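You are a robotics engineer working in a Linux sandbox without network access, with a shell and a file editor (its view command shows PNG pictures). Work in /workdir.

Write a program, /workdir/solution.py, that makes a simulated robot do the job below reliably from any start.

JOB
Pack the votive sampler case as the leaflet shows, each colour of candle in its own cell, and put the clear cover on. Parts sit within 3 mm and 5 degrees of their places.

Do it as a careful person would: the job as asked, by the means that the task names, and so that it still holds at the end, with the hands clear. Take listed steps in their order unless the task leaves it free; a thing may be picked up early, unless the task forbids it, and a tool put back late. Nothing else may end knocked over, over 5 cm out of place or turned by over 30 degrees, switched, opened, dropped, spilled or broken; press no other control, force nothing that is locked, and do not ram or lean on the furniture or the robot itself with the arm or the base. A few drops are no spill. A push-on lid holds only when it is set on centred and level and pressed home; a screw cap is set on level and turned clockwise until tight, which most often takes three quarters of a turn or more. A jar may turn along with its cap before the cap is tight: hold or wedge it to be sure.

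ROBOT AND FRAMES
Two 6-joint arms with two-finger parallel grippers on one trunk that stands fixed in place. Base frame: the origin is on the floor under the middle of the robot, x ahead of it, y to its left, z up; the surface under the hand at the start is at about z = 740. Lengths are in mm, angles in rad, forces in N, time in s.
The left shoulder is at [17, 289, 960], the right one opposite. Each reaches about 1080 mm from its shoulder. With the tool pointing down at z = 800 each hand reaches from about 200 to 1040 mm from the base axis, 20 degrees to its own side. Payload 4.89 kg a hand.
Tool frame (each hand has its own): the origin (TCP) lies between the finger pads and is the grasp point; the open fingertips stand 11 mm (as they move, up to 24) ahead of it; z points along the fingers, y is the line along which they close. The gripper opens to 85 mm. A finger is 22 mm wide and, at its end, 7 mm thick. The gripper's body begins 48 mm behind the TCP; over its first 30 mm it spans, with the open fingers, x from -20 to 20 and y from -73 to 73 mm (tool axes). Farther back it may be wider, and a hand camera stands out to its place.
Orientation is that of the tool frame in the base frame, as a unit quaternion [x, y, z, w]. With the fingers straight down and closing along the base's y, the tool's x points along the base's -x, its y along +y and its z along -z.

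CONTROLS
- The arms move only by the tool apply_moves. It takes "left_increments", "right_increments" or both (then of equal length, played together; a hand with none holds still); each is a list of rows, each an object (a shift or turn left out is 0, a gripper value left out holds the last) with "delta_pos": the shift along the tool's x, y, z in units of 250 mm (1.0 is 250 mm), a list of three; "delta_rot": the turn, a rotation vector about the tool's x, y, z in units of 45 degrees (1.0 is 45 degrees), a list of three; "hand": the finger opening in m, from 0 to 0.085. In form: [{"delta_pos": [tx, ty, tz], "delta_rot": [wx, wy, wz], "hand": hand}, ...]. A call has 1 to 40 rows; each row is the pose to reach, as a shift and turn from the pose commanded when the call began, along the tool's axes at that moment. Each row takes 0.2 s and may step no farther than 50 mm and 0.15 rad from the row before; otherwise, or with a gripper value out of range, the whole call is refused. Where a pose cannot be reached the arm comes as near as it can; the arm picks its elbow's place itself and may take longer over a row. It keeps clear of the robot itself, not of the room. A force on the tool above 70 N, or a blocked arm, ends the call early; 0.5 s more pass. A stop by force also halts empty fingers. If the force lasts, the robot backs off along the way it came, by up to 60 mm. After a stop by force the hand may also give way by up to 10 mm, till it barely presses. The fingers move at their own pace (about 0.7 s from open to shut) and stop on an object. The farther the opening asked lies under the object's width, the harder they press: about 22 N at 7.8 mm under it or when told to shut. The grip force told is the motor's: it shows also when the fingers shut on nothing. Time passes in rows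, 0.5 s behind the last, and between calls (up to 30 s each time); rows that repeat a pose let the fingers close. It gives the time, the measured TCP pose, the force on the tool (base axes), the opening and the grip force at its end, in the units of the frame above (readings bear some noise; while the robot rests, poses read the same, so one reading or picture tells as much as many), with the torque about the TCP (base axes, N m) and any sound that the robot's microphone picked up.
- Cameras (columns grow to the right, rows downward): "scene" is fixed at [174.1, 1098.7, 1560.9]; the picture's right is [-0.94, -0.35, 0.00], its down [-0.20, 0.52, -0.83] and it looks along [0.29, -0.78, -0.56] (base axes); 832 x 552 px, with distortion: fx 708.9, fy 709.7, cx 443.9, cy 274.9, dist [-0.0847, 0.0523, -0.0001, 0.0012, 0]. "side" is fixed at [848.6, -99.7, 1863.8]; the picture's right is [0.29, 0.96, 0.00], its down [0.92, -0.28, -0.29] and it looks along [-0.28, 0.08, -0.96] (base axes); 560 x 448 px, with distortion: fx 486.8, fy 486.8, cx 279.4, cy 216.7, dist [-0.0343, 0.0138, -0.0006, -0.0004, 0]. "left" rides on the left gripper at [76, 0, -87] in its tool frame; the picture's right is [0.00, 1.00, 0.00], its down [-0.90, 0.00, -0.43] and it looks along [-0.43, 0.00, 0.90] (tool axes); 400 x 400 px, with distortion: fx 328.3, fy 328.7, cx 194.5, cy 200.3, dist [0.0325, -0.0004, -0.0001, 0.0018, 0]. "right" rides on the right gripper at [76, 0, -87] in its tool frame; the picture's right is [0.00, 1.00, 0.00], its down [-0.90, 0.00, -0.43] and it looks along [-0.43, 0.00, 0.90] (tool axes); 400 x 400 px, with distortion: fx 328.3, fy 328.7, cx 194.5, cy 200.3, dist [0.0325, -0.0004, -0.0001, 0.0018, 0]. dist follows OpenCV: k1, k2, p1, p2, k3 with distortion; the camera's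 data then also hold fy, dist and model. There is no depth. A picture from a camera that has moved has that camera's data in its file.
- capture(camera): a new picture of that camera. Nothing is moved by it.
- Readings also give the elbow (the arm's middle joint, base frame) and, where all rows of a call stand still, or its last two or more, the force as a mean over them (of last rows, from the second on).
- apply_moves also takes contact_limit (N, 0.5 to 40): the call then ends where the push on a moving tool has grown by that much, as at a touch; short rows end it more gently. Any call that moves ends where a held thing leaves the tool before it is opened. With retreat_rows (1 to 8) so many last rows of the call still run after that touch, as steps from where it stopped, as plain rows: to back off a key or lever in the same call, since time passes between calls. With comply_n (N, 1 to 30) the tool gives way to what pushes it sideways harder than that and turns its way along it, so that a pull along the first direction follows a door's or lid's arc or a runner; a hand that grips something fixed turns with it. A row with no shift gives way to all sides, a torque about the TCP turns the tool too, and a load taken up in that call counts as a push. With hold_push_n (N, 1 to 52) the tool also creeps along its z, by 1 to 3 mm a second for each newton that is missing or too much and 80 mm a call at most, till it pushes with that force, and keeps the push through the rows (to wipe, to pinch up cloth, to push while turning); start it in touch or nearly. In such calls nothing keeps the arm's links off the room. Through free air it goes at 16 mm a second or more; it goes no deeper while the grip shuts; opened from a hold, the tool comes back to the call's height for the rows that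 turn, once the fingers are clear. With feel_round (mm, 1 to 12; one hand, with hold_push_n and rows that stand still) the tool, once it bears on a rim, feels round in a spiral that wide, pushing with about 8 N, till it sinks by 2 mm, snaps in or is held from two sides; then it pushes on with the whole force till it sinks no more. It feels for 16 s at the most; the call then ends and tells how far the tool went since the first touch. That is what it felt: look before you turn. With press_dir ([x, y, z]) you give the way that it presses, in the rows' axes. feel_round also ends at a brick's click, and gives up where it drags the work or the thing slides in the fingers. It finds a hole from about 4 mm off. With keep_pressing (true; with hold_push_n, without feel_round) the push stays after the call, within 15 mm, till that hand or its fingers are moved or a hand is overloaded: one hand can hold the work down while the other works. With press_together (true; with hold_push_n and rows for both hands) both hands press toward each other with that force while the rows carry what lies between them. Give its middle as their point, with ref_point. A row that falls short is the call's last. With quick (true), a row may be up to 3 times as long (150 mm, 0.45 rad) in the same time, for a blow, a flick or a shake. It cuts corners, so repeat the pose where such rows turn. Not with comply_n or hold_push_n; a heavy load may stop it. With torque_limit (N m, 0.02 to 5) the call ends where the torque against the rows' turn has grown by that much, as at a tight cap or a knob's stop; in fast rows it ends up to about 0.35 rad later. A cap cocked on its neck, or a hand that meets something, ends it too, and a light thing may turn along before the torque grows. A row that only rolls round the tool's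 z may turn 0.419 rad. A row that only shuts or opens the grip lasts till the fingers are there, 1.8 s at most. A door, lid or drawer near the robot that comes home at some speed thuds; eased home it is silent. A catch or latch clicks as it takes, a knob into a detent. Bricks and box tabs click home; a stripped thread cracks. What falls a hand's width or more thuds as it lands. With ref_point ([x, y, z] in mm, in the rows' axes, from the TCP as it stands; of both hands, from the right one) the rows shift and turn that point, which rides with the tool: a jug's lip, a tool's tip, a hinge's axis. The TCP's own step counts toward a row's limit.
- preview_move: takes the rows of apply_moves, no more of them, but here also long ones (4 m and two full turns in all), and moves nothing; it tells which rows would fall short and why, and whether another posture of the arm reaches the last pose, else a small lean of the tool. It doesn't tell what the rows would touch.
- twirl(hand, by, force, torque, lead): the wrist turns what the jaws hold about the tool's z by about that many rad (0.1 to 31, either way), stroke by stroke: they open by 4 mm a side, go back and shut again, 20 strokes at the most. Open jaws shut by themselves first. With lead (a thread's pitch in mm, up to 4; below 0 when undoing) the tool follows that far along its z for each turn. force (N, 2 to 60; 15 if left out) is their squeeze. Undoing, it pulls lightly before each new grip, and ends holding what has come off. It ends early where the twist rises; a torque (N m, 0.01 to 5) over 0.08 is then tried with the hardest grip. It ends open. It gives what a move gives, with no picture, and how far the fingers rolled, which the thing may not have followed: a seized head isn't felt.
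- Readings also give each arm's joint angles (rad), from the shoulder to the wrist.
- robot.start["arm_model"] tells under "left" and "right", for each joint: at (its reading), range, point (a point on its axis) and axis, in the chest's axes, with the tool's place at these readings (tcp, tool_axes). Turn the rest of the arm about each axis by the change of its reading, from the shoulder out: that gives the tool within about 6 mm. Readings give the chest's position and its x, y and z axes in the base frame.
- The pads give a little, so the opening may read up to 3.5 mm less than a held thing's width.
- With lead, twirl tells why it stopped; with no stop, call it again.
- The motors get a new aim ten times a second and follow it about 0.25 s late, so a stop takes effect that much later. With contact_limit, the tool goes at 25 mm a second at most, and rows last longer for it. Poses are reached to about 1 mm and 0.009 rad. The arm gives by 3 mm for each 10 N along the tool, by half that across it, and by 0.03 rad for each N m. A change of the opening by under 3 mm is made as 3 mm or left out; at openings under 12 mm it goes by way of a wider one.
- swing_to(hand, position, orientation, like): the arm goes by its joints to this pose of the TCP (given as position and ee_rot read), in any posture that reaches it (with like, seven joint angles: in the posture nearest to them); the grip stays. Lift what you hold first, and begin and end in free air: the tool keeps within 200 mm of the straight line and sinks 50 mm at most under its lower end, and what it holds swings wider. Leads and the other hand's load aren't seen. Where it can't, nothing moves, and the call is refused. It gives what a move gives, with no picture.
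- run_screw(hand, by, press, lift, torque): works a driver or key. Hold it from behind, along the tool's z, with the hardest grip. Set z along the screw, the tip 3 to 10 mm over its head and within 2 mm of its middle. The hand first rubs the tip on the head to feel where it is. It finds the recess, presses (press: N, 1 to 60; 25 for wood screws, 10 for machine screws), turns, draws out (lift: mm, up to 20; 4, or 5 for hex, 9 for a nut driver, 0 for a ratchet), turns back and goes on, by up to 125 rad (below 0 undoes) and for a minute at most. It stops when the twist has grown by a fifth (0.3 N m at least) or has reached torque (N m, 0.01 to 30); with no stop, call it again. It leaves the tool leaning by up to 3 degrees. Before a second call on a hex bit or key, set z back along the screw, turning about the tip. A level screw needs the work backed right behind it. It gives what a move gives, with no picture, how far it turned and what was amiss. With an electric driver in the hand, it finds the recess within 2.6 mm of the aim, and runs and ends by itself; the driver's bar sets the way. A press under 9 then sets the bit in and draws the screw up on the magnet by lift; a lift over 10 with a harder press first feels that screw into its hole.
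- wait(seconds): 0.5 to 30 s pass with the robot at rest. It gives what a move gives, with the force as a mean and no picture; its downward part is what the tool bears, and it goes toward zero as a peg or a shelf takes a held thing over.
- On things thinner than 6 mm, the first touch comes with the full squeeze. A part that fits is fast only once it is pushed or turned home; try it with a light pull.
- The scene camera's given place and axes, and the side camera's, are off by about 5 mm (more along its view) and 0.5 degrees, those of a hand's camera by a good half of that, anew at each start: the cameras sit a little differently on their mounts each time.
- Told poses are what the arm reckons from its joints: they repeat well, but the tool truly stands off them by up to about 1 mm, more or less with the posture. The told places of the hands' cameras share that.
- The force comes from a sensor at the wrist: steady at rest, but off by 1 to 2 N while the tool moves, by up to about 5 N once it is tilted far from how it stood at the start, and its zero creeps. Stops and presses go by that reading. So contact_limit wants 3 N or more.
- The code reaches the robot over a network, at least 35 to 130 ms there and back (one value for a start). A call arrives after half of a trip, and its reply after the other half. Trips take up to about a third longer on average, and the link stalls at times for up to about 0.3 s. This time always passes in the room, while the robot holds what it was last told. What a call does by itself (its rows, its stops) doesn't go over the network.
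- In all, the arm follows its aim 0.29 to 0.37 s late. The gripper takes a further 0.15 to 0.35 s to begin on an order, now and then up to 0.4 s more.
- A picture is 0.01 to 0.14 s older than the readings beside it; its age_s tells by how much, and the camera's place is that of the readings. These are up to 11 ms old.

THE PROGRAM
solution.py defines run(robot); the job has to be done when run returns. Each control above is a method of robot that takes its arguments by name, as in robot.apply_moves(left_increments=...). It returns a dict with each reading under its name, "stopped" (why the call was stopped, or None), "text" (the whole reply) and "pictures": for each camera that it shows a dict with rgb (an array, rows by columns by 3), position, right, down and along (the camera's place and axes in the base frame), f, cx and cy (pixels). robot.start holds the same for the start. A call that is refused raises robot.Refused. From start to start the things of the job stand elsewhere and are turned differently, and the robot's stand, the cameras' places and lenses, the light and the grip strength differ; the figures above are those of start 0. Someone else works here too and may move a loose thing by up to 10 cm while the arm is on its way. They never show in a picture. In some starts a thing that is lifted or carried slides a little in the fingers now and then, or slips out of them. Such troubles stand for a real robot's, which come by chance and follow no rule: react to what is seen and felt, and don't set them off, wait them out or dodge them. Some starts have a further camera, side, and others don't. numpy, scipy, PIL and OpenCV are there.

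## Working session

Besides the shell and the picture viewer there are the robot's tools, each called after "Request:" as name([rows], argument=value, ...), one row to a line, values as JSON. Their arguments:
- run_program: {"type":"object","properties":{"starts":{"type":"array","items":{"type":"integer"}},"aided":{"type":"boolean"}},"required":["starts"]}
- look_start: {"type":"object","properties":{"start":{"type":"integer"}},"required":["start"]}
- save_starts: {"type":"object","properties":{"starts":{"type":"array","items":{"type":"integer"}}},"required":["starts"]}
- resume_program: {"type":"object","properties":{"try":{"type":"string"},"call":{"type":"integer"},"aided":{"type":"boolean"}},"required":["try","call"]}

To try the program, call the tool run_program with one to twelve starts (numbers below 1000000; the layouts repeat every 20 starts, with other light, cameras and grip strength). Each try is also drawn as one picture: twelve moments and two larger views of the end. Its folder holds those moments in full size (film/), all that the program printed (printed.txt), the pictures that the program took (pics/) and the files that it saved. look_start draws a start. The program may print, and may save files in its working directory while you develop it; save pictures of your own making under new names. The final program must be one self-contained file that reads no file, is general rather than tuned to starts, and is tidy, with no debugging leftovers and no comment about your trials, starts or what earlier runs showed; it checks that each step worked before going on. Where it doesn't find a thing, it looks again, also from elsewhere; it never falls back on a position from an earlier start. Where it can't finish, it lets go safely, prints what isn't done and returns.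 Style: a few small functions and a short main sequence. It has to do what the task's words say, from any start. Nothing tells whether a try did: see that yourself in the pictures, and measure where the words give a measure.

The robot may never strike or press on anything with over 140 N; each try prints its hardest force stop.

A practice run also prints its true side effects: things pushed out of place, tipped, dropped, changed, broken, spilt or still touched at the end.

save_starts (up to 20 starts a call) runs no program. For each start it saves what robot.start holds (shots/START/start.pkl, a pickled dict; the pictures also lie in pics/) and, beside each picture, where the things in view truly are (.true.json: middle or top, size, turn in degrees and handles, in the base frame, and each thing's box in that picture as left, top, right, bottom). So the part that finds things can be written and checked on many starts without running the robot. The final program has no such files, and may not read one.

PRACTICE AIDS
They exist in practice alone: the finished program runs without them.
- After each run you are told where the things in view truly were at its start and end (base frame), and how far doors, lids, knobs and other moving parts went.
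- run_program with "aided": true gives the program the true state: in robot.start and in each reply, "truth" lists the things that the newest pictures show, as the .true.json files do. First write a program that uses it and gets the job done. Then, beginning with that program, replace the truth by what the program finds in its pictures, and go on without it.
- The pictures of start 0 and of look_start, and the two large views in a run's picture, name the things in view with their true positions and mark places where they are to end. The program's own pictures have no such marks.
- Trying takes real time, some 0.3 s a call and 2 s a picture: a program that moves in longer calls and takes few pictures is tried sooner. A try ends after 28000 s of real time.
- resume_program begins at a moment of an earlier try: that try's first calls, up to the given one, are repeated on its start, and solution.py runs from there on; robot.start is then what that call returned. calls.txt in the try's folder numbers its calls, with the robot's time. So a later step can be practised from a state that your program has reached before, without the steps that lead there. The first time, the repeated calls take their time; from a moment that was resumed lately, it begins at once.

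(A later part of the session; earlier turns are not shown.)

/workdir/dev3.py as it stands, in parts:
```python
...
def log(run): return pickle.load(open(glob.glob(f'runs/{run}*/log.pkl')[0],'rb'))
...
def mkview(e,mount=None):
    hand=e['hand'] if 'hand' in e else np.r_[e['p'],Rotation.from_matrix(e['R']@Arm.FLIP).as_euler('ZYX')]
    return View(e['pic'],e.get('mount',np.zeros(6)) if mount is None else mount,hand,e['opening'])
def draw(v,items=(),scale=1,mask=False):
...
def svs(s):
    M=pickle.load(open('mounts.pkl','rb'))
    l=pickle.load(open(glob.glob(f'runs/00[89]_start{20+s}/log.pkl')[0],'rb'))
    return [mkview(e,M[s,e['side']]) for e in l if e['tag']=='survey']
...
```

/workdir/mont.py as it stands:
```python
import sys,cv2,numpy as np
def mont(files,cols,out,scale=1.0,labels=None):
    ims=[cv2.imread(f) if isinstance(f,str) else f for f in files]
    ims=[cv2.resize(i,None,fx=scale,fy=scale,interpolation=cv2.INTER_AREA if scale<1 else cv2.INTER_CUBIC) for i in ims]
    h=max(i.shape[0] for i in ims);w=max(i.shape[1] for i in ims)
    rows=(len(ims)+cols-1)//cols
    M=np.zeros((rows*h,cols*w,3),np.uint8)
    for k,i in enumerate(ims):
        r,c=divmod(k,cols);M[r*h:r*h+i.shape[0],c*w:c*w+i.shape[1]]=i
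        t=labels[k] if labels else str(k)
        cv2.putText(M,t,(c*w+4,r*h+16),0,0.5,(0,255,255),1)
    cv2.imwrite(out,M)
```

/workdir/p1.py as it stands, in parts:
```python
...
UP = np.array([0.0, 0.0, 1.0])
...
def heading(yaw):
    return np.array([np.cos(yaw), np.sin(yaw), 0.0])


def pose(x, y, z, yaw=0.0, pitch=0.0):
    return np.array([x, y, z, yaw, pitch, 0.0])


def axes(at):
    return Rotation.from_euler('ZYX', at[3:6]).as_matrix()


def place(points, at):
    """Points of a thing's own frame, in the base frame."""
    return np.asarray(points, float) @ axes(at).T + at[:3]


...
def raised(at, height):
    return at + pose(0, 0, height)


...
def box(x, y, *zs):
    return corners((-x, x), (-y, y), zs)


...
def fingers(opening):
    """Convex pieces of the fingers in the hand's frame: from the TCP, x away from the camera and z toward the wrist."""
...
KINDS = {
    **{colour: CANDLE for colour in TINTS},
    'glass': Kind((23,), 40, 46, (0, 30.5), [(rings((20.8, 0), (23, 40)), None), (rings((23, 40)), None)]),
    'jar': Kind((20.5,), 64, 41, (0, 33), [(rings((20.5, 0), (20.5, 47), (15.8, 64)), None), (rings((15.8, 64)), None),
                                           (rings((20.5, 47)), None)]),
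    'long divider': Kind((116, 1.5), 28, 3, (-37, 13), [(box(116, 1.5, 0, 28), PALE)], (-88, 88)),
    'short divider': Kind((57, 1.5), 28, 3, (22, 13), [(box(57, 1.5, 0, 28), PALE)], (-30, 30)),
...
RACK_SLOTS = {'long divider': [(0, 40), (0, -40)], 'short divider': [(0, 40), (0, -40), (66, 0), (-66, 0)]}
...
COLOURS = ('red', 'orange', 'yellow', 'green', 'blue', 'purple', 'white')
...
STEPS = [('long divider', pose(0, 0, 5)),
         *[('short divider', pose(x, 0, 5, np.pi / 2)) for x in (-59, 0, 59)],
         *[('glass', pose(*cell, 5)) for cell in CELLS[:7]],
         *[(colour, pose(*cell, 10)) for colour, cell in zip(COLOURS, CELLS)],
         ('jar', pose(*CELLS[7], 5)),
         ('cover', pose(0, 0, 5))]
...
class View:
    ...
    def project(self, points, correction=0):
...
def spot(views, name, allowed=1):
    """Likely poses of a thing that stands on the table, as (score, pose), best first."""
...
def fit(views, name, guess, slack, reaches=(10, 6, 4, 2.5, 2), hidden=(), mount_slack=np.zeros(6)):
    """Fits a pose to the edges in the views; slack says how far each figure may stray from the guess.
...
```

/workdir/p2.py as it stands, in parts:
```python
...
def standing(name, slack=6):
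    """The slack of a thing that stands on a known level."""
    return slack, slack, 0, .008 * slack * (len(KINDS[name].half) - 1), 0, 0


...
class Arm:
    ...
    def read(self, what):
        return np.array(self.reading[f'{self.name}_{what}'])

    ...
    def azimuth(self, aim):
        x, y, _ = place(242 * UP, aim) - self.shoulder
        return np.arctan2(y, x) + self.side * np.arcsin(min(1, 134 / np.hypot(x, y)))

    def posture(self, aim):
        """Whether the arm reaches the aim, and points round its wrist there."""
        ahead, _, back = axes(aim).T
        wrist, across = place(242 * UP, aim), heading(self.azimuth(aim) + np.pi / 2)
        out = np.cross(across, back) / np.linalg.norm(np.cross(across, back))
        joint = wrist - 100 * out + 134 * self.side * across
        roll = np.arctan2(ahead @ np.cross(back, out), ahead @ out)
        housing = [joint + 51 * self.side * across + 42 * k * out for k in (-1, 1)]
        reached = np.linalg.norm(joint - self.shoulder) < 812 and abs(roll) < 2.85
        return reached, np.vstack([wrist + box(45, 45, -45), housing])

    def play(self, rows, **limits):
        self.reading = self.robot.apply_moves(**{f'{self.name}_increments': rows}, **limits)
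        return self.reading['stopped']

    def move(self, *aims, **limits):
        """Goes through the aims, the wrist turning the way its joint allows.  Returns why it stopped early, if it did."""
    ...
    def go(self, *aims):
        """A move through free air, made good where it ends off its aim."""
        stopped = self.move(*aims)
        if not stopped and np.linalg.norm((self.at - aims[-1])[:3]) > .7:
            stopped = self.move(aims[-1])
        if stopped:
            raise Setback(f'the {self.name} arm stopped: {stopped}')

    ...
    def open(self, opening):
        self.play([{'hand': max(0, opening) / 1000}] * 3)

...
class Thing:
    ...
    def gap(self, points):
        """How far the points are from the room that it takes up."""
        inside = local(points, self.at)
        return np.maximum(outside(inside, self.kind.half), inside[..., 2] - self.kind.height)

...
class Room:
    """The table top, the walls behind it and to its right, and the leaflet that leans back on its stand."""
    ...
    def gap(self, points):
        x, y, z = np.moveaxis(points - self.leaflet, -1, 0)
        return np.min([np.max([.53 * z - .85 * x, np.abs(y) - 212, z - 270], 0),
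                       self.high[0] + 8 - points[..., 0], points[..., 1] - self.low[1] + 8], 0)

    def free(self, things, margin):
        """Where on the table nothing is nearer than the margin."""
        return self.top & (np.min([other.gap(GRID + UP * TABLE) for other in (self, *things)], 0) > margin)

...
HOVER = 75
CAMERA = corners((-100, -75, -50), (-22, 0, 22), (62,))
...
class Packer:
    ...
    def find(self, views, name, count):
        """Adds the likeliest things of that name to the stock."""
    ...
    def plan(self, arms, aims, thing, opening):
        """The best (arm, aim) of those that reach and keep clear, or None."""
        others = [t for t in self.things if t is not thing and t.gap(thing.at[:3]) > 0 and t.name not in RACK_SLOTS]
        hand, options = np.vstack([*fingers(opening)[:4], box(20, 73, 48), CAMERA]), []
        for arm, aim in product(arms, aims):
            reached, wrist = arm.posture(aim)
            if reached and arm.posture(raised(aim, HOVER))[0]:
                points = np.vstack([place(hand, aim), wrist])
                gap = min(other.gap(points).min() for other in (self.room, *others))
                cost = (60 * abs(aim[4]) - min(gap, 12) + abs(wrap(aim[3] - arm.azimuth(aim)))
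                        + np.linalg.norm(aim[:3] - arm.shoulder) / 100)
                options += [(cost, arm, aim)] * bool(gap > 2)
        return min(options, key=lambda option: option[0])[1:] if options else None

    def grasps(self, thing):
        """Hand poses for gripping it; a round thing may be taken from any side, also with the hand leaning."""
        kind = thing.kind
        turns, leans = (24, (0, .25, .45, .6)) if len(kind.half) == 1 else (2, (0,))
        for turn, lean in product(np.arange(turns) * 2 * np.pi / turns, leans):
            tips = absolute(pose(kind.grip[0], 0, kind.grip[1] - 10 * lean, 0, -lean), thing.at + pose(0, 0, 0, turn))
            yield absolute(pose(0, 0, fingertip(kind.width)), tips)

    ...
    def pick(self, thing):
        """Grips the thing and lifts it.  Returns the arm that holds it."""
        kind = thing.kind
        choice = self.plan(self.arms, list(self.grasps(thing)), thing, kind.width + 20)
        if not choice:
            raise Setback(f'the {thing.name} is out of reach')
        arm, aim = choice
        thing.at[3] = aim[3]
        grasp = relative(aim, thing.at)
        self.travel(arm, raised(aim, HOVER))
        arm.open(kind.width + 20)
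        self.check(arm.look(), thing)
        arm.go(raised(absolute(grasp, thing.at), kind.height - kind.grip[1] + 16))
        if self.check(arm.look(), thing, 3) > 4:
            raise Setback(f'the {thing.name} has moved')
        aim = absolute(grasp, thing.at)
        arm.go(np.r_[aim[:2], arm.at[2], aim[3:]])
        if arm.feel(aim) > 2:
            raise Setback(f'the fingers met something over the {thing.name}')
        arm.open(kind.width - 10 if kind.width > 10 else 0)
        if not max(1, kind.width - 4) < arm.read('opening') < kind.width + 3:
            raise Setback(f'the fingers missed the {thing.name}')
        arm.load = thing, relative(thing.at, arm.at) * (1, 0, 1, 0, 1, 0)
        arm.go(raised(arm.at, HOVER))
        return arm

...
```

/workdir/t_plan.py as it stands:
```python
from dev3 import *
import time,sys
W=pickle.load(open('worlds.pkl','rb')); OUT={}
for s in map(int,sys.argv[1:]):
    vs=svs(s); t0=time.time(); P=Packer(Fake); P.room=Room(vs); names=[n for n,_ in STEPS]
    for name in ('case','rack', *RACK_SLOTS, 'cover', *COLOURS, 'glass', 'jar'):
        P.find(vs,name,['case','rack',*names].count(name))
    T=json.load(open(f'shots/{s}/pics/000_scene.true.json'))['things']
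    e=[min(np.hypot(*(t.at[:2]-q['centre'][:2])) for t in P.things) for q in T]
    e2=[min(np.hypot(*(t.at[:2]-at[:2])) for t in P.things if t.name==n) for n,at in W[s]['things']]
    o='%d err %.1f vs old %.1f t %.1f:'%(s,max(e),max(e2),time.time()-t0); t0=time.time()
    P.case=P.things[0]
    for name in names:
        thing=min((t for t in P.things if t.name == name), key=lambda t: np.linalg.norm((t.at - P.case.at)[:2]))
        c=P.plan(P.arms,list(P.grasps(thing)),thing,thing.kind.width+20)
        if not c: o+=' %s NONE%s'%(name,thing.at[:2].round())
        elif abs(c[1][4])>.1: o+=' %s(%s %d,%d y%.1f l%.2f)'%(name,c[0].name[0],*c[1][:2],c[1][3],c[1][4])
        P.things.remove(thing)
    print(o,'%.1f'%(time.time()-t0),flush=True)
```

```bash
cd /workdir && cat > t_p2.py <<'EOF'
from dev3 import *
W=pickle.load(open('worlds.pkl','rb'))
ims=[]
for s in (7,9,14,17,18):
    vs=svs(s); P=Packer(Fake); P.room=Room(vs); names=[n for n,_ in STEPS]
    for name in ('case','rack', *RACK_SLOTS, 'cover', *COLOURS, 'glass', 'jar'):
        P.find(vs,name,['case','rack',*names].count(name))
    for n,at in W[s]['things']:
        if min(np.hypot(*(t.at[:2]-at[:2])) for t in P.things if t.name==n)>10:
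            print(s,n,at[:2],[t.at[:2] for t in P.things if t.name==n])
            for sc,g in spot(vs,n,P.room.free([t for t in P.things if t.name!=n],10))[:3]:
                near=sorted(vs, key=lambda view: np.linalg.norm(view.eye + (100, 0, 0) - g[:3]))[:4]
                print('   ',g[:2],round(sc,2),fit(near,n,g,standing(n,4),(5,3,2))[1])
    if s in(7,9):
      for t in P.things:
        if t.name in('cover','long divider'):
            for aim in P.grasps(t):
                for arm in P.arms:
                    ahead, _, back = axes(aim).T
                    wrist, across = place(242 * UP, aim), heading(arm.azimuth(aim) + np.pi / 2)
                    out = np.cross(across, back); joint = wrist - 100 * out + 134 * arm.side * across
                    hand=np.vstack([*fingers(34)[:4], box(20, 73, 48), CAMERA])
                    print(s,t.name,arm.name,aim,np.linalg.norm(joint-arm.shoulder).round(),np.linalg.norm(joint+75*UP-arm.shoulder).round(),P.room.gap(place(hand,aim)).min().round(),P.room.gap(arm.posture(aim)[1]).min().round())
EOF
OMP_NUM_THREADS=1 python3 t_p2.py
```

```text
7 long divider left [987.99 305.16 783.     1.77   0.     0.  ] 828.0 837.0 43.0 100.0
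7 long divider right [987.99 305.16 783.     1.77   0.     0.  ] 1072.0 1079.0 43.0 76.0
7 long divider left [973.3  377.68 783.    -1.37   0.     0.  ] 807.0 816.0 100.0 131.0
7 long divider right [973.3  377.68 783.    -1.37   0.     0.  ] 1107.0 1114.0 100.0 79.0
7 cover left [871.06   9.91 839.     1.53   0.     0.  ] 808.0 823.0 80.0 183.0
7 cover right [871.06   9.91 839.     1.53   0.     0.  ] 817.0 832.0 80.0 183.0
7 cover left [871.06   9.91 839.    -1.61   0.     0.  ] 808.0 823.0 80.0 183.0
7 cover right [871.06   9.91 839.    -1.61   0.     0.  ] 817.0 832.0 80.0 183.0
9 white [634. 257.] [array([ 803.85, -351.89])]
    [ 805. -352.] 0.69 0.8663003663003663
    [526. 623.] 0.47 0.2922077922077922
    [934. 635.] 0.43 0.2768361581920904
9 glass [ 808. -352.] [array([635.26, 259.48]), array([824.8, 479.8]), array([614.53, 179.74]), array([959.94, 216.04]), array([686.84, 362.56]), array([553.39, 348.31]), array([527.13, 226.34])]
    [616. 179.] 0.96 0.7531645569620253
    [961. 215.] 0.96 0.7549668874172185
    [637. 260.] 0.95 0.7941952506596306
9 long divider left [872.69 240.97 783.     1.54   0.     0.  ] 724.0 735.0 59.0 155.0
9 long divider right [872.69 240.97 783.     1.54   0.     0.  ] 941.0 949.0 59.0 155.0
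9 long divider left [874.92 314.94 783.    -1.6    0.     0.  ] 714.0 724.0 133.0 153.0
9 long divider right [874.92 314.94 783.    -1.6    0.     0.  ] 991.0 999.0 133.0 153.0
9 cover left [866.38   6.7  839.     1.52   0.     0.  ] 805.0 820.0 86.0 190.0
9 cover right [866.38   6.7  839.     1.52   0.     0.  ] 811.0 826.0 86.0 190.0
9 cover left [866.38   6.7  839.    -1.63   0.     0.  ] 805.0 820.0 86.0 190.0
9 cover right [866.38   6.7  839.    -1.63   0.     0.  ] 811.0 826.0 86.0 190.0
14 white [586. 230.] [array([ 715.14, -533.98])]
    [ 721. -535.] 0.58 0.9379084967320261
    [1117.  635.] 0.45 0.15333333333333332
    [943. 635.] 0.43 0.19879518072289157
14 glass [ 721. -535.] [array([607.14, 301.41]), array([582.61, 229.73]), array([744.63, 351.83]), array([690.8 , 127.78]), array([988.98, 209.02]), array([857.55, 518.49]), array([573.28, 400.67])]
    [991. 209.] 0.96 0.7582781456953642
    [583. 230.] 0.95 0.7941176470588235
    [859. 518.] 0.94 0.7702349869451697
17 white [610. 203.] [array([ 675.91, -448.39])]
    [ 682. -445.] 0.53 0.7704918032786885
    [943. 632.] 0.43 0.27672955974842767
    [526. 620.] 0.4 0.28217821782178215
17 glass [ 679. -448.] [array([684.93, 254.79]), array([731.3 , 497.56]), array([823.41, 531.12]), array([607.92, 201.55]), array([966.73, 249.94]), array([694.84, 407.35]), array([625.3 , 328.62])]
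    [967. 251.] 0.95 0.7781456953642384
    [610. 203.] 0.94 0.8104575163398693
    [733. 497.] 0.94 0.8240223463687151
18 white [646. 242.] [array([ 705.45, -503.17])]
    [ 709. -502.] 0.66 0.8986928104575164
    [526. 623.] 0.44 0.3604060913705584
    [928. 635.] 0.43 0.1827956989247312
18 glass [ 712. -502.] [array([556.89, 139.88]), array([969.14, 313.44]), array([745.65, 240.66]), array([700.74, 445.06]), array([645.58, 341.35]), array([646.37, 245.09]), array([543.11, 251.96])]
    [970. 314.] 0.95 0.7896440129449838
    [559. 140.] 0.94 0.8245125348189415
    [646. 245.] 0.94 0.67828418230563
18 jar [ 331. -505.] [array([ 896.71, -228.76])]
    [ 331. -505.] 0.44 0.24271844660194175
    [1066.  605.] 0.41 0.34513274336283184
    [ 895. -235.] 0.38 0.6948905109489051
```

```bash
cd /workdir && python3 - <<'EOF'
s=open('p2.py').read()
a=s.index("    def posture(self, aim):"); b=s.index("    def play(self")
s=s[:a]+'''    def posture(self, aim):
        """For an aim: by how much it overstretches the arm, the wrist's roll, and points round the wrist."""
        ahead, _, back = axes(aim).T
        wrist, across = place(242 * UP, aim), heading(self.azimuth(aim) + np.pi / 2)
        out = np.cross(across, back) / np.linalg.norm(np.cross(across, back))
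        joint = wrist - 100 * out + 134 * self.side * across
        housing = [joint + 51 * self.side * across + 42 * k * out for k in (-1, 1)]
        return (np.linalg.norm(joint - self.shoulder) - 813, np.arctan2(ahead @ np.cross(back, out), ahead @ out),
                np.vstack([wrist + box(45, 45, -45), housing]))

    def within_reach(self, aim):
        return np.r_[aim[:3] - max(0, self.posture(aim)[0]) * heading(self.azimuth(aim)), aim[3:]]

'''+s[b:]
s=s.replace('''        stopped = self.move(*aims)
''','''        aims = [self.within_reach(aim) for aim in aims]
        stopped = self.move(*aims)
''')
s=s.replace('''            reached, wrist = arm.posture(aim)
            if reached and arm.posture(raised(aim, HOVER))[0]:
''','''            _, roll, wrist = arm.posture(aim)
            if abs(roll) < 2.85 and arm.posture(raised(aim, 25))[0] < 0:
''')
s=s.replace("        arm.go(raised(arm.at, HOVER))\n        return arm","        arm.go(raised(arm.at, 30), raised(arm.at, HOVER))\n        return arm")
open('p2.py','w').write(s)
EOF
cat > mk.sh <<'EOF'
cd /workdir; cat p1.py p2.py > prog.py; cat p1.py p2.py tail.py > solution.py; python3 -m py_compile solution.py
EOF
sh mk.sh; OMP_NUM_THREADS=1 python3 t_plan.py 7 9
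```

```text
7 err 2.1 vs old 4.5 t 4.6: white(r 693,-437 y-0.5 l-0.25) 1.2
9 err 1.4 vs old 632.1 t 5.6: glass(l 954,216 y0.0 l-0.25) green(r 772,-462 y-1.0 l-0.25) 1.2
```

Request:
run_program(starts=[40], aided=true)

```text
start 40: the program ran to its end; ended at 1755 s after 1092 calls; force stops 0; side effects: votive glass3 is still touched; picture: runs/011_start40/film.png
truly, at the start (base frame, mm): sampler case middle [609.0, -27.0, 757.0], turned -90.0 degrees; long divider middle [828.0, 263.0, 760.0], turned -89.0 degrees; short divider middle [787.0, 329.0, 760.0], turned -89.0 degrees; short divider middle [789.0, 197.0, 760.0], turned -89.0 degrees; short divider middle [748.0, 262.0, 760.0], turned -89.0 degrees; votive glass middle [400.0, -43.0, 760.0], turned 168.0 degrees; votive candle middle [617.0, -440.0, 767.0], turned 19.0 degrees; votive glass middle [592.0, 465.0, 760.0], turned 132.0 degrees; votive candle middle [562.0, -333.0, 767.0], turned 179.0 degrees; votive glass middle [481.0, 119.0, 760.0], turned 47.0 degrees; votive candle middle [503.0, -258.0, 767.0], turned -66.0 degrees; votive glass middle [645.0, 296.0, 760.0], turned -180.0 degrees; votive candle middle [465.0, 3.0, 767.0], turned 169.0 degrees; votive glass middle [492.0, 345.0, 760.0], turned 78.0 degrees; votive candle middle [790.0, -323.0, 767.0], turned -145.0 degrees; votive glass middle [967.0, 237.0, 760.0], turned 30.0 degrees
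truly, at the end (base frame, mm): sampler case middle [609.0, -25.0, 757.0], turned -90.0 degrees; long divider middle [609.0, -25.0, 759.0], turned -91.0 degrees; short divider middle [609.0, -84.0, 759.0], turned 179.0 degrees; short divider middle [609.0, 34.0, 759.0], turned 0.0 degrees; short divider middle [609.0, -25.0, 759.0], turned 179.0 degrees; votive glass middle [636.0, 2.0, 765.0], turned -177.0 degrees; votive candle middle [617.0, -440.0, 767.0], turned 19.0 degrees; votive glass middle [592.0, 465.0, 760.0], turned 132.0 degrees; votive candle middle [562.0, -333.0, 767.0], turned 179.0 degrees; votive glass middle [639.0, 61.0, 765.0], turned 16.0 degrees; votive candle middle [503.0, -258.0, 767.0], turned -66.0 degrees; votive glass middle [634.0, 10.0, 844.0], turned 105.0 degrees; votive candle middle [465.0, 3.0, 767.0], turned 169.0 degrees; votive glass middle [492.0, 345.0, 760.0], turned 78.0 degrees; votive candle middle [790.0, -323.0, 767.0], turned -145.0 degrees; votive glass middle [967.0, 237.0, 760.0], turned 30.0 degrees
much as was asked; the commanded pose now lies on the row's line, as far along as the tool got [] (631.7 12.8 837.7 | -45.1 -8.4 -0.2) 44.4
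1733 c1075    feel 42.6 touch F[ 0.2 -0.1  1.7]
1734 c1077    #253 glass (637.6 4.6 820.2 | -45.8 0.3 -0.1) q0.60 d[-0.  -0.1 -0.   0.   0. ] err [ 6.5 -1.1 -3.8] tilt 5
1734 c1077    #253 glass (632.3 10.5 828.4 | -45.8 -8.3 -0.1) q0.70 d[-8.   0.2  8.1  0.  -8.6] err [-4.4 -0.8  4.2] tilt 5
1734 c1077    #253 case (608.6 -24.8 740.0 | -90.5 0.0 0.0) q0.82 d[ 0.3 -0.1  0.   0.   0. ] err [-0.4 -0.1  0. ] tilt 0
1738 c1079    feel -0.0  F[0.2 0.5 0.4]
1738 c1080    #254 glass (638.5 5.1 787.0 | -45.7 -0.1 0.2) q0.71 d[-0.5  0.3  0.   0.   0. ] err [ 6.6 -0.3 -4. ] tilt 6
1738 c1080    #254 glass (638.0 5.7 788.4 | -45.7 -3.7 0.2) q0.75 d[-1.3  0.5  1.4  0.  -3.6] err [ 4.6 -0.2 -2.6] tilt 6
1738 c1080    #254 case (608.8 -24.3 740.0 | -90.6 0.0 0.0) q0.58 d[-0.6  0.1  0.  -0.1  0. ] err [-0.7  0.4  0. ] tilt 0
1742 c1082 !! STOP ['pack', 'insert', 'feel'] stopped in row 2 (left hand): the force on the tool changed by as much as was asked; the commanded pose now lies on the row's line, as far along as the tool got [] (631.8 12.1 837.3 | -45.6 -7.6 -0.1) 44.4
1742 c1082    feel 42.2 touch F[0.6 0.2 2.2]
1744 c1085    #255 glass (639.8 5.0 820.1 | -45.7 0.0 0.3) q0.57 d[ 0.2  0.1 -0.   0.   0. ] err [ 6.9 -0.1 -3.9] tilt 5
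1744 c1085    #255 glass (633.8 10.9 828.5 | -45.7 -8.3 0.3) q0.68 d[-8.2 -0.1  8.4  0.  -8.3] err [-4.4 -0.3  4.3] tilt 5
1744 c1085    #255 case (608.6 -24.6 740.0 | -90.5 0.0 0.0) q0.78 d[ 0.3 -0.2  0.   0.1  0. ] err [-0.6  0.   0. ] tilt 0
1749 c1087    feel -0.2  F[0.  0.6 0.8]
1749 c1088    #256 glass (638.0 4.1 786.8 | -45.7 -0.1 -0.1) q0.73 d[-0.2 -0.4 -0.   0.   0. ] err [ 6.3 -0.6 -4.2] tilt 5
1749 c1088    #256 glass (632.9 11.4 793.3 | -45.7 3.6 -0.1) q0.68 d[-9.   1.1  6.6  0.   3.7] err [-1.3  0.9  2.3] tilt 5
1749 c1088    #256 case (608.5 -24.0 740.0 | -90.7 0.0 0.0) q0.59 d[-0.5 -0.1  0.  -0.2  0. ] err [-1.   0.3  0. ] tilt 0
1752 c1090 !! STOP ['pack', 'insert', 'feel'] stopped in row 2 (left hand): the force on the tool changed by as much as was asked; the commanded pose now lies on the row's line, as far along as the tool got [] (632.2 12.4 837.2 | -45.7 -8.1 -0.1) 44.4
1752 c1090    feel 42.1 touch F[0.3 0.6 1.4]
Setback: the glass does not go in
Not packed: glass, glass, glass, glass, glass, glass, red, orange, yellow, green, blue, purple, white, jar, cover
1755 c1092 END cpu 82
```

```bash
cd /workdir && grep -v 'STOP.*changed by as much' runs/011_start40/printed.txt | cut -c1-200 | head -150
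```

```text
 102 c61  stock [ 244. -640.    0.] [1045.  611.    0.] [ 851. -103.  740.] [array([-1.7,  3.4, -1.2,  0.6, -1.2,  0.5]), array([1.1, 0.3, 6.8, 0.3, 0.6, 0.4])] case[605. -27.] rack[788. 262.] long di
 116 c65     #20 long divider (827.3 264.0 746.0 | -89.0 0.0 0.0) q1.00 d[-0.2 -0.7  0.   0.   0. ] err [-1.  -0.6  0. ] tilt 0
 117 c67     #21 long divider (827.4 263.9 746.0 | -89.0 0.0 0.0) q1.00 d[0.1 0.1 0.  0.  0. ] err [-0.9 -0.6  0. ] tilt 0
 121 c69     feel 1.0  F[ 0.5 -0.6 -0.1]
 127 c72  picked long divider left (826.7 301.6 859.1 | -88.9 0.4 0.1) 2.9
 132 c75     #22 long divider (603.6 -24.7 907.0 | -90.3 -0.5 -0.2) q0.97 d[ 0.2 -0.5 -0.   0.   0. ] err [-0.4 -0.3  0. ] tilt 1
 132 c75     #22 long divider (603.6 -24.5 912.0 | -90.3 0.4 -0.2) q0.97 d[ 0.1 -0.6  5.   0.   0.9] err [-0.4 -0.4  5. ] tilt 1
 132 c75     #22 case (608.9 -26.9 740.0 | -90.0 0.0 0.0) q0.93 d[0.1 3.9 0.  0.1 0. ] err [-0.1 -0.1  0. ] tilt 0
 138 c78     feel -0.3  F[-0.2 -0.5  0.6]
 138 c79     #23 long divider (609.0 -26.8 786.8 | -89.8 -0.1 -0.2) q1.00 d[-0.  -0.1 -0.   0.   0. ] err [-0.2 -0.9 -0.2] tilt 0
 138 c79     #23 long divider (609.0 -27.3 794.0 | -89.8 -0.4 -0.2) q1.00 d[ 0.5 -0.1  7.2  0.  -0.3] err [ 0.2 -1.   7. ] tilt 0
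 138 c79     #23 case (608.8 -26.3 740.0 | -90.1 0.0 0.0) q0.65 d[-0.5 -0.1  0.  -0.   0. ] err [-0.7 -0.2  0. ] tilt 0
 143 c81     feel 4.8 touch F[0.  0.3 0.4]
 153 c86     feel 3.5  F[-0.7  1.8  8.5]
 160 c90     feel 3.4  F[-0.3  1.2  7.2]
 169 c96     #24 long divider (608.8 -28.7 745.0 | -90.1 0.0 0.0) q0.98 d[ 1.9  0.2  0.  -0.   0. ] err [ 1.7 -0.2  0. ] tilt 0
 169 c96     #24 case (609.1 -26.7 740.0 | -90.0 0.0 0.0) q0.75 d[0.3 0.3 0.  0.1 0. ] err [-0.3  0.1  0. ] tilt 0
 169 c96  seated long divider True [ 2.  -0.3]
 175 c100    #25 short divider (788.4 197.4 746.0 | -89.0 0.0 0.0) q1.00 d[-0.2 -0.9  0.   0.   0. ] err [-0.4 -0.6  0. ] tilt 0
 177 c102    #26 short divider (788.1 197.3 746.0 | -89.0 0.0 0.0) q0.98 d[ 0.  -0.2  0.  -0.   0. ] err [-0.4 -0.9  0. ] tilt 0
 181 c104    feel 0.1  F[-0.7  0.2  0.5]
 186 c107 picked short divider left (788.2 175.0 858.2 | -89.2 0.1 -0.1) 2.9
 192 c110    #27 short divider (546.9 -27.5 908.0 | 0.2 0.2 0.0) q0.98 d[ 0.1 -0.4  0.   0.   0. ] err [-0.1 -0.5 -0. ] tilt 0
 192 c110    #27 short divider (545.7 -27.5 911.7 | 0.2 3.5 0.0) q0.97 d[-1.1 -0.4  3.7  0.   3.3] err [-0.5 -0.5  3.6] tilt 0
 192 c110    #27 case (609.5 -27.0 740.0 | -90.1 0.0 0.0) q0.81 d[ 0.3  0.4  0.  -0.1  0. ] err [0.5 0.  0. ] tilt 0
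 199 c113    feel 0.3  F[-0.6  0.1  0.6]
 199 c114    #28 short divider (609.1 31.3 787.3 | 0.2 0.1 -0.3) q0.98 d[-0.1  0.   0.   0.   0. ] err [ 0.2 -0.6  0.3] tilt 0
 199 c114    #28 short divider (608.4 31.3 792.9 | 0.2 2.4 -0.3) q0.96 d[-0.8  0.   5.6  0.   2.3] err [ 0.  -0.6  5.9] tilt 0
 199 c114    #28 case (608.9 -26.6 740.0 | -90.0 0.0 0.0) q0.84 d[-0.4 -0.6  0.   0.1  0. ] err [-0.1  0.4  0. ] tilt 0
 204 c117    feel 16.4 touch F[-0.5 -0.4 -0.4]
 214 c122    feel 3.6  F[-0.5 -0.4  6.8]
 221 c126    feel 3.5  F[-1.1 -0.3  7. ]
 228 c131    #29 short divider (610.6 32.4 745.0 | 0.1 0.0 0.0) q0.97 d[ 2.1 -0.2  0.   0.2  0. ] err [ 1.6 -0.6  0. ] tilt 0
 228 c131    #29 case (608.9 -26.5 740.0 | -90.0 0.0 0.0) q0.84 d[-0.2  0.1  0.   0.1  0. ] err [-0.1 -0.5  0. ] tilt 0
 228 c131 seated short divider True [0.1 1.7]
 236 c135    #30 short divider (746.9 261.8 746.0 | 90.6 0.0 0.0) q1.00 d[-0.5  1.2  0.  -0.1  0. ] err [-0.2  0.1  0. ] tilt 0
 238 c137    #31 short divider (747.0 262.0 746.0 | 90.6 0.0 0.0) q0.98 d[ 0.2 -0.2  0.   0.1  0. ] err [ 0. -0.  0.] tilt 0
 242 c139    feel -0.1  F[-0.4 -0.6  0.4]
 246 c141 picked short divider left (746.0 284.2 857.8 | 90.8 -0.1 0.6) 2.9
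 251 c144    #32 short divider (547.4 -27.5 908.0 | -0.2 0.1 0.2) q0.98 d[ 0.2 -0.7  0.   0.   0. ] err [-0.6 -0.5  0. ] tilt 0
 251 c144    #32 short divider (547.6 -27.5 912.8 | -0.2 0.3 0.2) q0.95 d[ 0.3 -0.7  4.7  0.   0.2] err [-0.3 -0.6  4.8] tilt 0
 251 c144    #32 case (609.2 -26.6 740.0 | -90.1 0.0 0.0) q0.82 d[ 0.2  0.2  0.  -0.1  0. ] err [ 0.2 -0.6  0. ] tilt 0
 256 c146    feel -0.2  F[-0.1 -0.1 -0.1]
 256 c147    #33 short divider (608.9 -25.9 786.8 | -0.2 0.1 0.3) q0.98 d[-0.   0.4 -0.   0.   0. ] err [-0.1 -0.  -0.2] tilt 0
 256 c147    #33 short divider (609.1 -26.0 793.3 | -0.2 0.3 0.3) q0.91 d[0.2 0.3 6.5 0.  0.2] err [ 0.2 -0.1  6.3] tilt 0
 256 c147    #33 case (608.1 -24.9 740.0 | -90.8 0.0 0.0) q0.53 d[-1.7 -1.1  0.  -0.7  0. ] err [-0.9  1.1  0. ] tilt 0
 262 c150    feel 5.0 touch F[-0.1 -0.9  1.2]
 272 c155    feel 3.6  F[-2.   0.4  9.8]
 280 c159    feel 3.6  F[-1.9  0.8  7.4]
 286 c164    #34 short divider (609.8 -25.3 745.0 | -0.8 0.0 0.0) q0.97 d[ 1.7 -0.   0.   0.3  0. ] err [ 1.8 -0.3  0. ] tilt 0
 286 c164    #34 case (608.1 -24.7 740.0 | -90.5 0.0 0.0) q0.80 d[-0.2 -0.1  0.   0.3  0. ] err [0.1 0.3 0. ] tilt 0
 286 c164 seated short divider True [0.6 1.7]
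 294 c168    #35 short divider (785.7 328.4 746.0 | 90.7 0.0 0.0) q1.00 d[-0.7  1.6  0.  -0.3  0. ] err [-0.6  0.3  0. ] tilt 0
 296 c170    #36 short divider (785.9 328.2 746.0 | 90.9 0.0 0.0) q1.00 d[-0.2 -0.2  0.   0.1  0. ] err [-0.8  0.1  0. ] tilt 0
 300 c172    feel 0.6  F[-0.3 -0.7  0. ]
 304 c174 picked short divider left (785.6 349.7 858.5 | 91.1 -0.2 -0.3) 2.9
 310 c177    #37 short divider (546.3 -24.5 908.0 | -0.6 0.2 -0.1) q0.94 d[ 0.2 -0.4 -0.   0.   0. ] err [-0.6 -0.4 -0. ] tilt 0
 310 c177    #37 short divider (546.3 -24.5 913.4 | -0.6 0.6 -0.1) q1.00 d[ 0.2 -0.4  5.5  0.   0.5] err [-0.5 -0.5  5.4] tilt 0
 310 c177    #37 case (608.3 -25.1 740.0 | -90.5 0.0 0.0) q0.81 d[0.3 0.2 0.  0.  0. ] err [ 0.3 -0.1  0. ] tilt 0
 315 c179    feel -0.1  F[-0.1  0.  -0.1]
 315 c180    #38 short divider (608.4 -83.4 786.9 | -0.6 0.0 0.3) q0.98 d[ 0.3 -0.1  0.   0.   0. ] err [ 0.4 -0.5 -0.1] tilt 0
 315 c180    #38 short divider (607.5 -83.5 791.6 | -0.6 2.5 0.3) q0.99 d[-0.6 -0.2  4.7  0.   2.5] err [ 0.1 -0.5  4.6] tilt 0
 315 c180    #38 case (609.2 -25.6 740.0 | -90.5 0.0 0.0) q0.83 d[ 0.6  0.9  0.  -0.   0. ] err [ 1.2 -0.6  0. ] tilt 0
 318 c182    feel 31.8 touch F[-0.7 -0.5  0.4]
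 329 c188    feel 19.8 touch F[-0.7  0.1  2.1]
 336 c192    feel 3.5  F[-2.6  0.8  8.2]
 343 c197    #39 short divider (609.8 -84.2 745.0 | -0.8 0.0 0.0) q0.97 d[ 1.7  0.6  0.  -0.2  0. ] err [ 1.8 -0.2  0. ] tilt 0
 343 c197    #39 case (608.5 -25.5 740.0 | -90.5 0.0 0.0) q0.79 d[-0.2 -0.7  0.   0.1  0. ] err [-0.5 -0.5  0. ] tilt 0
 343 c197 seated short divider False [-0.2  1.8]
 355 c202    #40 short divider (610.5 -83.8 745.0 | -0.9 0.0 0.0) q0.97 d[ 0.7  0.4  0.  -0.1  0. ] err [2.5 0.2 0. ] tilt 0
 356 c204    #41 short divider (610.6 -83.7 745.0 | -0.9 0.0 0.0) q0.98 d[0.  0.1 0.  0.  0. ] err [2.6 0.3 0. ] tilt 0
 361 c206    feel 0.7  F[0.2 0.4 0.6]
 364 c208 picked short divider right (632.2 -83.9 857.1 | -0.6 0.0 0.0) 2.9
 366 c210    #42 short divider (545.4 -23.9 907.4 | -0.6 0.0 0.0) q1.00 d[-2.   0.6  0.   0.   0. ] err [0.4 0.1 0.4] tilt 0
 366 c210    #42 short divider (545.8 -23.9 909.6 | -0.6 -0.6 0.0) q1.00 d[-1.5  0.6  2.2  0.  -0.6] err [0.7 0.1 2.6] tilt 0
 366 c210    #42 case (609.1 -24.9 740.0 | -90.5 0.0 0.0) q0.79 d[-0.6  0.5  0.  -0.   0. ] err [0.1 0.1 0. ] tilt 0
 372 c212    feel 0.2  F[-0.4  0.4  0. ]
 372 c213    #43 short divider (608.3 -84.1 787.2 | -0.6 0.0 0.0) q1.00 d[-0.3  0.   0.   0.   0. ] err [ 0.3 -0.1  0.2] tilt 0
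 372 c213    #43 short divider (608.5 -84.1 789.5 | -0.6 0.0 0.0) q0.98 d[-0.1  0.   2.3  0.   0. ] err [ 0.5 -0.   2.5] tilt 0
 372 c213    #43 case (610.2 -25.2 740.0 | -90.4 0.0 0.0) q0.84 d[0.2 1.1 0.  0.1 0. ] err [ 1.2 -0.1  0. ] tilt 0
 375 c215    feel 32.5 touch F[-0.3 -0.4  0.9]
 376 c217    #44 short divider (609.7 -84.1 820.2 | -0.6 0.0 0.0) q0.98 d[-0.   0.1  0.   0.   0. ] err [0.7 0.9 0.2] tilt 0
 376 c217    #44 short divider (609.7 -84.1 822.7 | -0.6 -0.7 0.0) q1.00 d[-0.   0.1  2.5  0.  -0.7] err [0.5 0.9 2.7] tilt 0
 376 c217    #44 case (609.0 -25.0 740.0 | -90.5 0.0 0.0) q0.72 d[-0.2 -1.1  0.  -0.1  0. ] err [0. 0. 0.] tilt 0
 381 c219    feel -0.2  F[0.3 0.2 0.1]
 381 c220    #45 short divider (608.6 -83.9 786.8 | -0.6 0.0 0.0) q1.00 d[-0.  -0.1  0.   0.   0. ] err [ 0.6  1.1 -0.2] tilt 0
 381 c220    #45 short divider (608.6 -83.9 788.5 | -0.6 -0.1 0.0) q1.00 d[-0.  -0.1  1.7  0.  -0.1] err [0.6 1.1 1.5] tilt 0
 381 c220    #45 case (609.8 -24.9 740.0 | -90.5 0.0 0.0) q0.67 d[-0.1  0.8  0.  -0.   0. ] err [0.8 0.2 0. ] tilt 0
 385 c222    feel 4.6 touch F[0.4 0.2 0.7]
 395 c227    feel 3.6  F[-2.   0.1  8.2]
 403 c231    feel 3.5  F[-1.5 -0.4  8.3]
 409 c236    #46 short divider (611.2 -83.7 745.0 | -0.7 0.0 0.0) q0.97 d[ 1.9 -0.1  0.  -0.1  0. ] err [2.2 0.4 0. ] tilt 0
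 409 c236    #46 case (609.3 -25.0 740.0 | -90.4 0.0 0.0) q0.82 d[ 0.2 -0.6  0.   0.1  0. ] err [ 0.3 -0.   0. ] tilt 0
 409 c236 seated short divider True [-0.4  2.4]
 420 c241    #47 glass (481.0 118.7 740.0 | -15.0 0.0 0.0) q0.75 d[-0.1 -0.3  0.   0.   0. ] err [ 0.1 -0.3  0. ] tilt 0
 422 c243    #48 glass (481.3 118.9 740.0 | -15.0 0.0 0.0) q0.76 d[0.2 0.3 0.  0.  0. ] err [ 0.3 -0.   0. ] tilt 0
 427 c246    feel 0.3  F[-0.6  0.2  0. ]
 431 c248 picked glass left (481.3 118.7 866.9 | -15.2 -0.1 0.4) 44.9
 436 c251    #49 glass (580.5 5.0 892.5 | -45.4 0.0 -0.4) q0.64 d[-1.6  0.6  0.   0.   0. ] err [-1.   0.5 -0.5] tilt 1
 436 c251    #49 glass (582.7 0.7 888.8 | -45.4 5.4 -0.4) q0.68 d[ 3.  -0.9 -3.7  0.   5.4] err [ 5.4 -0.9 -4.3] tilt 1
 436 c251    #49 case (609.0 -25.1 740.0 | -90.4 0.0 0.0) q0.94 d[ 0.1 -0.2  0.   0.1  0. ] err [ 0.1 -0.   0. ] tilt 0
 441 c253    feel 0.7  F[-0.7  0.3  0.3]
 441 c254    #50 glass (639.6 63.1 787.7 | -45.4 -0.3 -0.1) q0.66 d[-0.1  0.6  0.   0.   0. ] err [-1.9  1.2 -0.3] tilt 0
 441 c254    #50 glass (637.4 63.3 792.8 | -45.4 -3.0 -0.1) q0.72 d[-1.7 -0.9  5.1  0.  -2.7] err [-4.5 -0.2  4.8] tilt 0
 441 c254    #50 case (608.7 -25.0 740.0 | -90.3 0.0 0.0) q0.75 d[-0.1 -0.4  0.   0.   0. ] err [-0.2 -0.2  0. ] tilt 0
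 446 c256    feel 4.8 touch F[-0.8  0.   1.6]
 450 c260    #51 glass (637.0 62.7 745.0 | -45.4 0.0 0.0) q0.73 d[-1.2 -1.7  0.   0.   0. ] err [-2.6 -0.2  0. ] tilt 0
 450 c260    #51 case (608.8 -25.2 740.0 | -90.2 0.0 0.0) q0.84 d[0.2 0.1 0.  0.1 0. ] err [ 0.  -0.3  0. ] tilt 0
 450 c260 seated glass True [ 0.5 -1.6]
 463 c266    #52 glass (399.6 -42.6 740.0 | 30.0 0.0 0.0) q0.76 d[0.9 0.5 0.  0.  0. ] err [-0.1  0.5  0. ] tilt 0
 466 c269    #53 glass (400.1 -42.3 740.0 | 30.0 0.0 0.0) q0.74 d[0.5 0.1 0.  0.  0. ] err [0.4 0.6 0. ] tilt 0
 470 c271    feel 0.2  F[-0.1  0.1 -0.3]
 474 c273 picked glass right (400.3 -42.6 867.1 | 30.0 -0.1 0.1) 46.1
 478 c276    #54 glass (581.0 -54.5 893.0 | 44.9 0.0 -0.0) q0.59 d[-1.1 -0.7 -0.   0.   0. ] err [-0.3 -0.3  0. ] tilt 0
 478 c276    #54 glass (583.1 -50.4 889.5 | 44.9 6.2 -0.0) q0.75 d[ 3.3  0.7 -3.5  0.   6.1] err [ 6.2  1.1 -3.6] tilt 0
 478 c276    #54 case (609.2 -24.7 740.0 | -90.3 0.0 0.0) q0.88 d[-0.5  0.4  0.  -0.1  0. ] err [0.4 0.  0. ] tilt 0
 485 c279    feel 0.4  F[0.3 0.1 0.4]
 485 c280    #55 glass (639.2 4.9 787.4 | 44.6 -0.3 -0.2) q0.78 d[-0.5 -0.   0.   0.   0. ] err [ 6.3  0.7 -2.6] tilt 7
 485 c280    #55 glass (634.9 0.1 792.5 | 44.6 -1.8 -0.2) q0.69 d[-6.9 -0.4  5.1  0.  -1.5] err [-0.6  0.3  2.4] tilt 7
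 485 c280    #55 case (608.7 -24.4 740.0 | -90.4 0.0 0.0) q0.60 d[-0.3 -0.6  0.  -0.   0. ] err [0.2 0.7 0. ] tilt 0
 490 c282    feel 4.1 touch F[-0.1  0.8  2.4]
 494 c286    #56 glass (634.8 2.5 745.0 | 44.5 0.0 0.0) q0.82 d[-4.1  0.1  0.   0.   0. ] err [0.2 0.5 0. ] tilt 0
 494 c286    #56 case (609.2 -24.1 740.0 | -90.2 0.0 0.0) q0.79 d[-0.3  0.5  0.   0.2  0. ] err [0.8 0.5 0. ] tilt 0
 494 c286 seated glass False [ 2.8 -4. ]
 506 c291    #57 glass (634.7 1.8 745.0 | -15.5 0.0 0.0) q0.75 d[ 0.2 -0.7  0.   0.   0. ] err [-0.2 -0.3  0. ] tilt 0
 508 c293    #58 glass (634.9 1.7 745.0 | -15.5 0.0 0.0) q0.66 d[ 0.2 -0.   0.   0.   0. ] err [-0.  -0.3  0. ] tilt 0
 511 c295    feel 5.8 touch F[-0.5 -0.5  0.5]
Setback: the fingers met something over the glass
 573 c337 stock [ 247. -640.    0.] [1042.  611.    0.] [ 848. -103.  740.] [array([-1.7,  3.4, -1.2,  0.6, -1.2,  0.5]), array([1.1, 0.3, 6.8, 0.3, 0.6, 0.4])] case[609. -26.] rack[788. 261.] cover[7
 590 c343    #71 glass (645.0 295.9 740.0 | 0.0 0.0 0.0) q0.74 d[-0.3  0.1  0.   0.   0. ] err [-0.  -0.1  0. ] tilt 0
 593 c346    #72 glass (645.2 295.9 740.0 | 0.0 0.0 0.0) q0.73 d[0.2 0.  0.  0.  0. ] err [ 0.2 -0.1  0. ] tilt 0
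 597 c348    feel 0.0  F[-0.8  0.3  0.7]
 602 c350 picked glass left (645.3 296.0 867.2 | 0.1 -0.1 -0.1) 44.4
 606 c353    #73 glass (579.9 5.3 893.1 | -45.5 0.2 -0.2) q0.60 d[-1.5  0.9 -0.   0.   0. ] err [-1.7  1.6  0.1] tilt 0
 606 c353    #73 glass (577.9 5.3 897.6 | -45.5 -2.5 -0.2) q0.66 d[-2.9 -0.5  4.5  0.  -2.7] err [-4.   0.2  4.6] tilt 0
 606 c353    #73 case (609.1 -24.7 740.0 | -90.3 0.0 0.0) q0.87 d[-0.9  0.3  0.   0.1  0. ] err [-0.1  0.3  0. ] tilt 0
 613 c356    feel -0.3  F[-0.4  0.3 -0.2]
 613 c357    #74 glass (638.8 5.0 786.7 | -45.5 -0.1 0.1) q0.60 d[-0.4  0.1  0.   0.   0. ] err [-1.5  1.2 -0.3] tilt 0
 613 c357    #74 glass (636.0 5.9 791.8 | -45.5 0.1 0.1) q0.70 d[-3.1 -1.2  5.1  0.   0.2] err [-4.1 -0.1  4.8] tilt 0
 613 c357    #74 case (608.7 -24.4 740.0 | -90.5 0.0 0.0) q0.82 d[-0.3 -0.4  0.  -0.2  0. ] err [-0.6  0.2  0. ] tilt 0
 616 c359    feel 44.8 touch F[-0.5  0.1  1.6]
 619 c362    #75 glass (639.1 5.5 819.8 | -45.2 0.2 -0.0) q0.68 d[0.6 0.1 0.  0.  0. ] err [-0.9  1.1 -0.2] tilt 0
 619 c362    #75 glass (637.0 5.1 824.6 | -45.2 -3.5 -0.0) q0.71 d[-0.6 -1.7  4.8  0.  -3.7] err [-3.4 -0.6  4.5] tilt 0
 619 c362    #75 case (608.6 -24.6 740.0 | -90.6 0.0 0.0) q0.82 d[ 0.3 -0.1  0.  -0.1  0. ] err [-0.5 -0.   0. ] tilt 0
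 624 c365    feel -0.6  F[-0.7 -0.5  0.4]
 624 c366    #76 glass (638.6 4.5 786.4 | -45.6 -0.3 0.2) q0.59 d[ 0.1  0.1 -0.   0.   0. ] err [-1.4  0.7 -0.6] tilt 0
 624 c366    #76 glass (634.6 6.6 791.9 | -45.6 3.3 0.2) q0.76 d[-4.2 -1.3  5.5  0.   3.6] err [-4.5 -0.7  4.8] tilt 0
 624 c366    #76 case (608.7 -24.5 740.0 | -90.5 0.0 0.0) q0.83 d[-0.1  0.1  0.   0.1  0. ] err [-0.5  0.1  0. ] tilt 0
 627 c368    feel 51.0 touch F[-0.4 -0.3  1.9]
 629 c370    #77 glass (638.0 4.6 820.1 | -45.6 0.0 -0.2) q0.61 d[-0.4 -0.  -0.   0.   0. ] err [-5.4 -0.3  5.1] tilt 4
```

View /workdir/runs/011_start40/film.png

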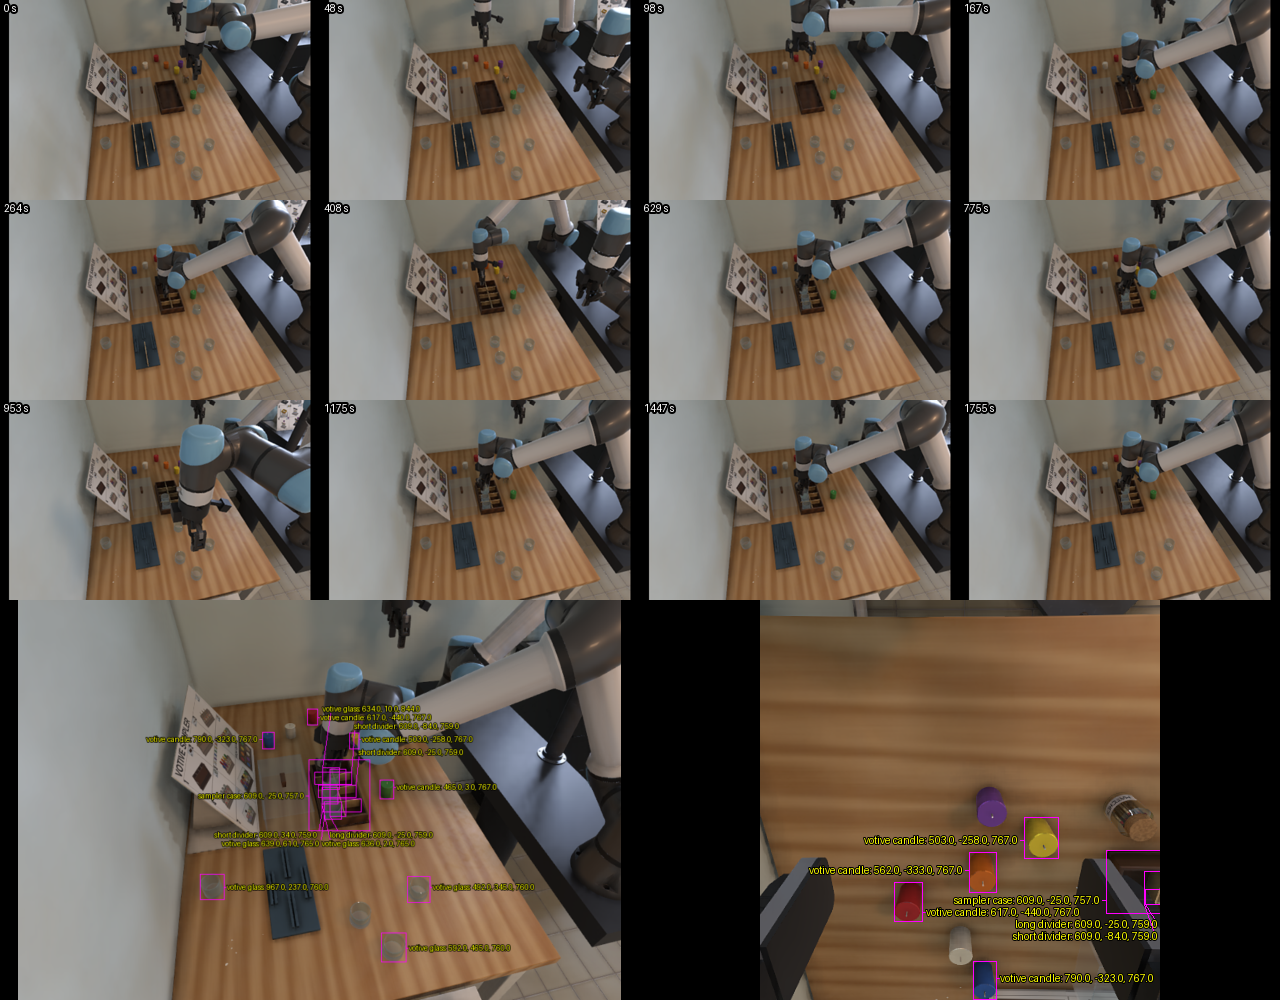

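```bash
cd /workdir && cat >> dev3.py <<'EOF'
def crop(v,items,c,r=80,sc=3):
    c=v.project(np.array(c,float)); im=draw(v,items,sc); im=cv2.copyMakeBorder(im,400,400,400,400,0)
    u,w=(c*sc+400).astype(int); return im[w-r*sc:w+r*sc,u-r*sc:u+r*sc]
def truepose(e,name,near):
    tn={'case':'sampler case','glass':'votive glass',**{c:'votive candle' for c in COLOURS}}.get(name,name)
    h=27 if name in COLOURS else KINDS[name].height/2
    ts=[t for t in e['truth'] if t['name']==tn]
    if not ts: return None
    t=min(ts,key=lambda t:np.linalg.norm(near[:3]+UP*h-t['centre']))
    if np.linalg.norm(near[:3]+UP*h-t['centre'])>25: return None
    return pose(*(t['centre']-UP*h),near[3]),t['tilt']
EOF
OMP_NUM_THREADS=1 python3 -c "
from dev3 import *
l=log('011'); ims=[]
for n in (47,48,49,50,51,54):
    e=l[n]; f=e['fits'][0]; t=truepose(e,'glass',f['at'])[0]
    ims.append(crop(mkview(e),[('glass',t)],t[:3]+UP*25,80,3))
mont(ims,3,'v/a.png')"
```

```text
(no output)
```

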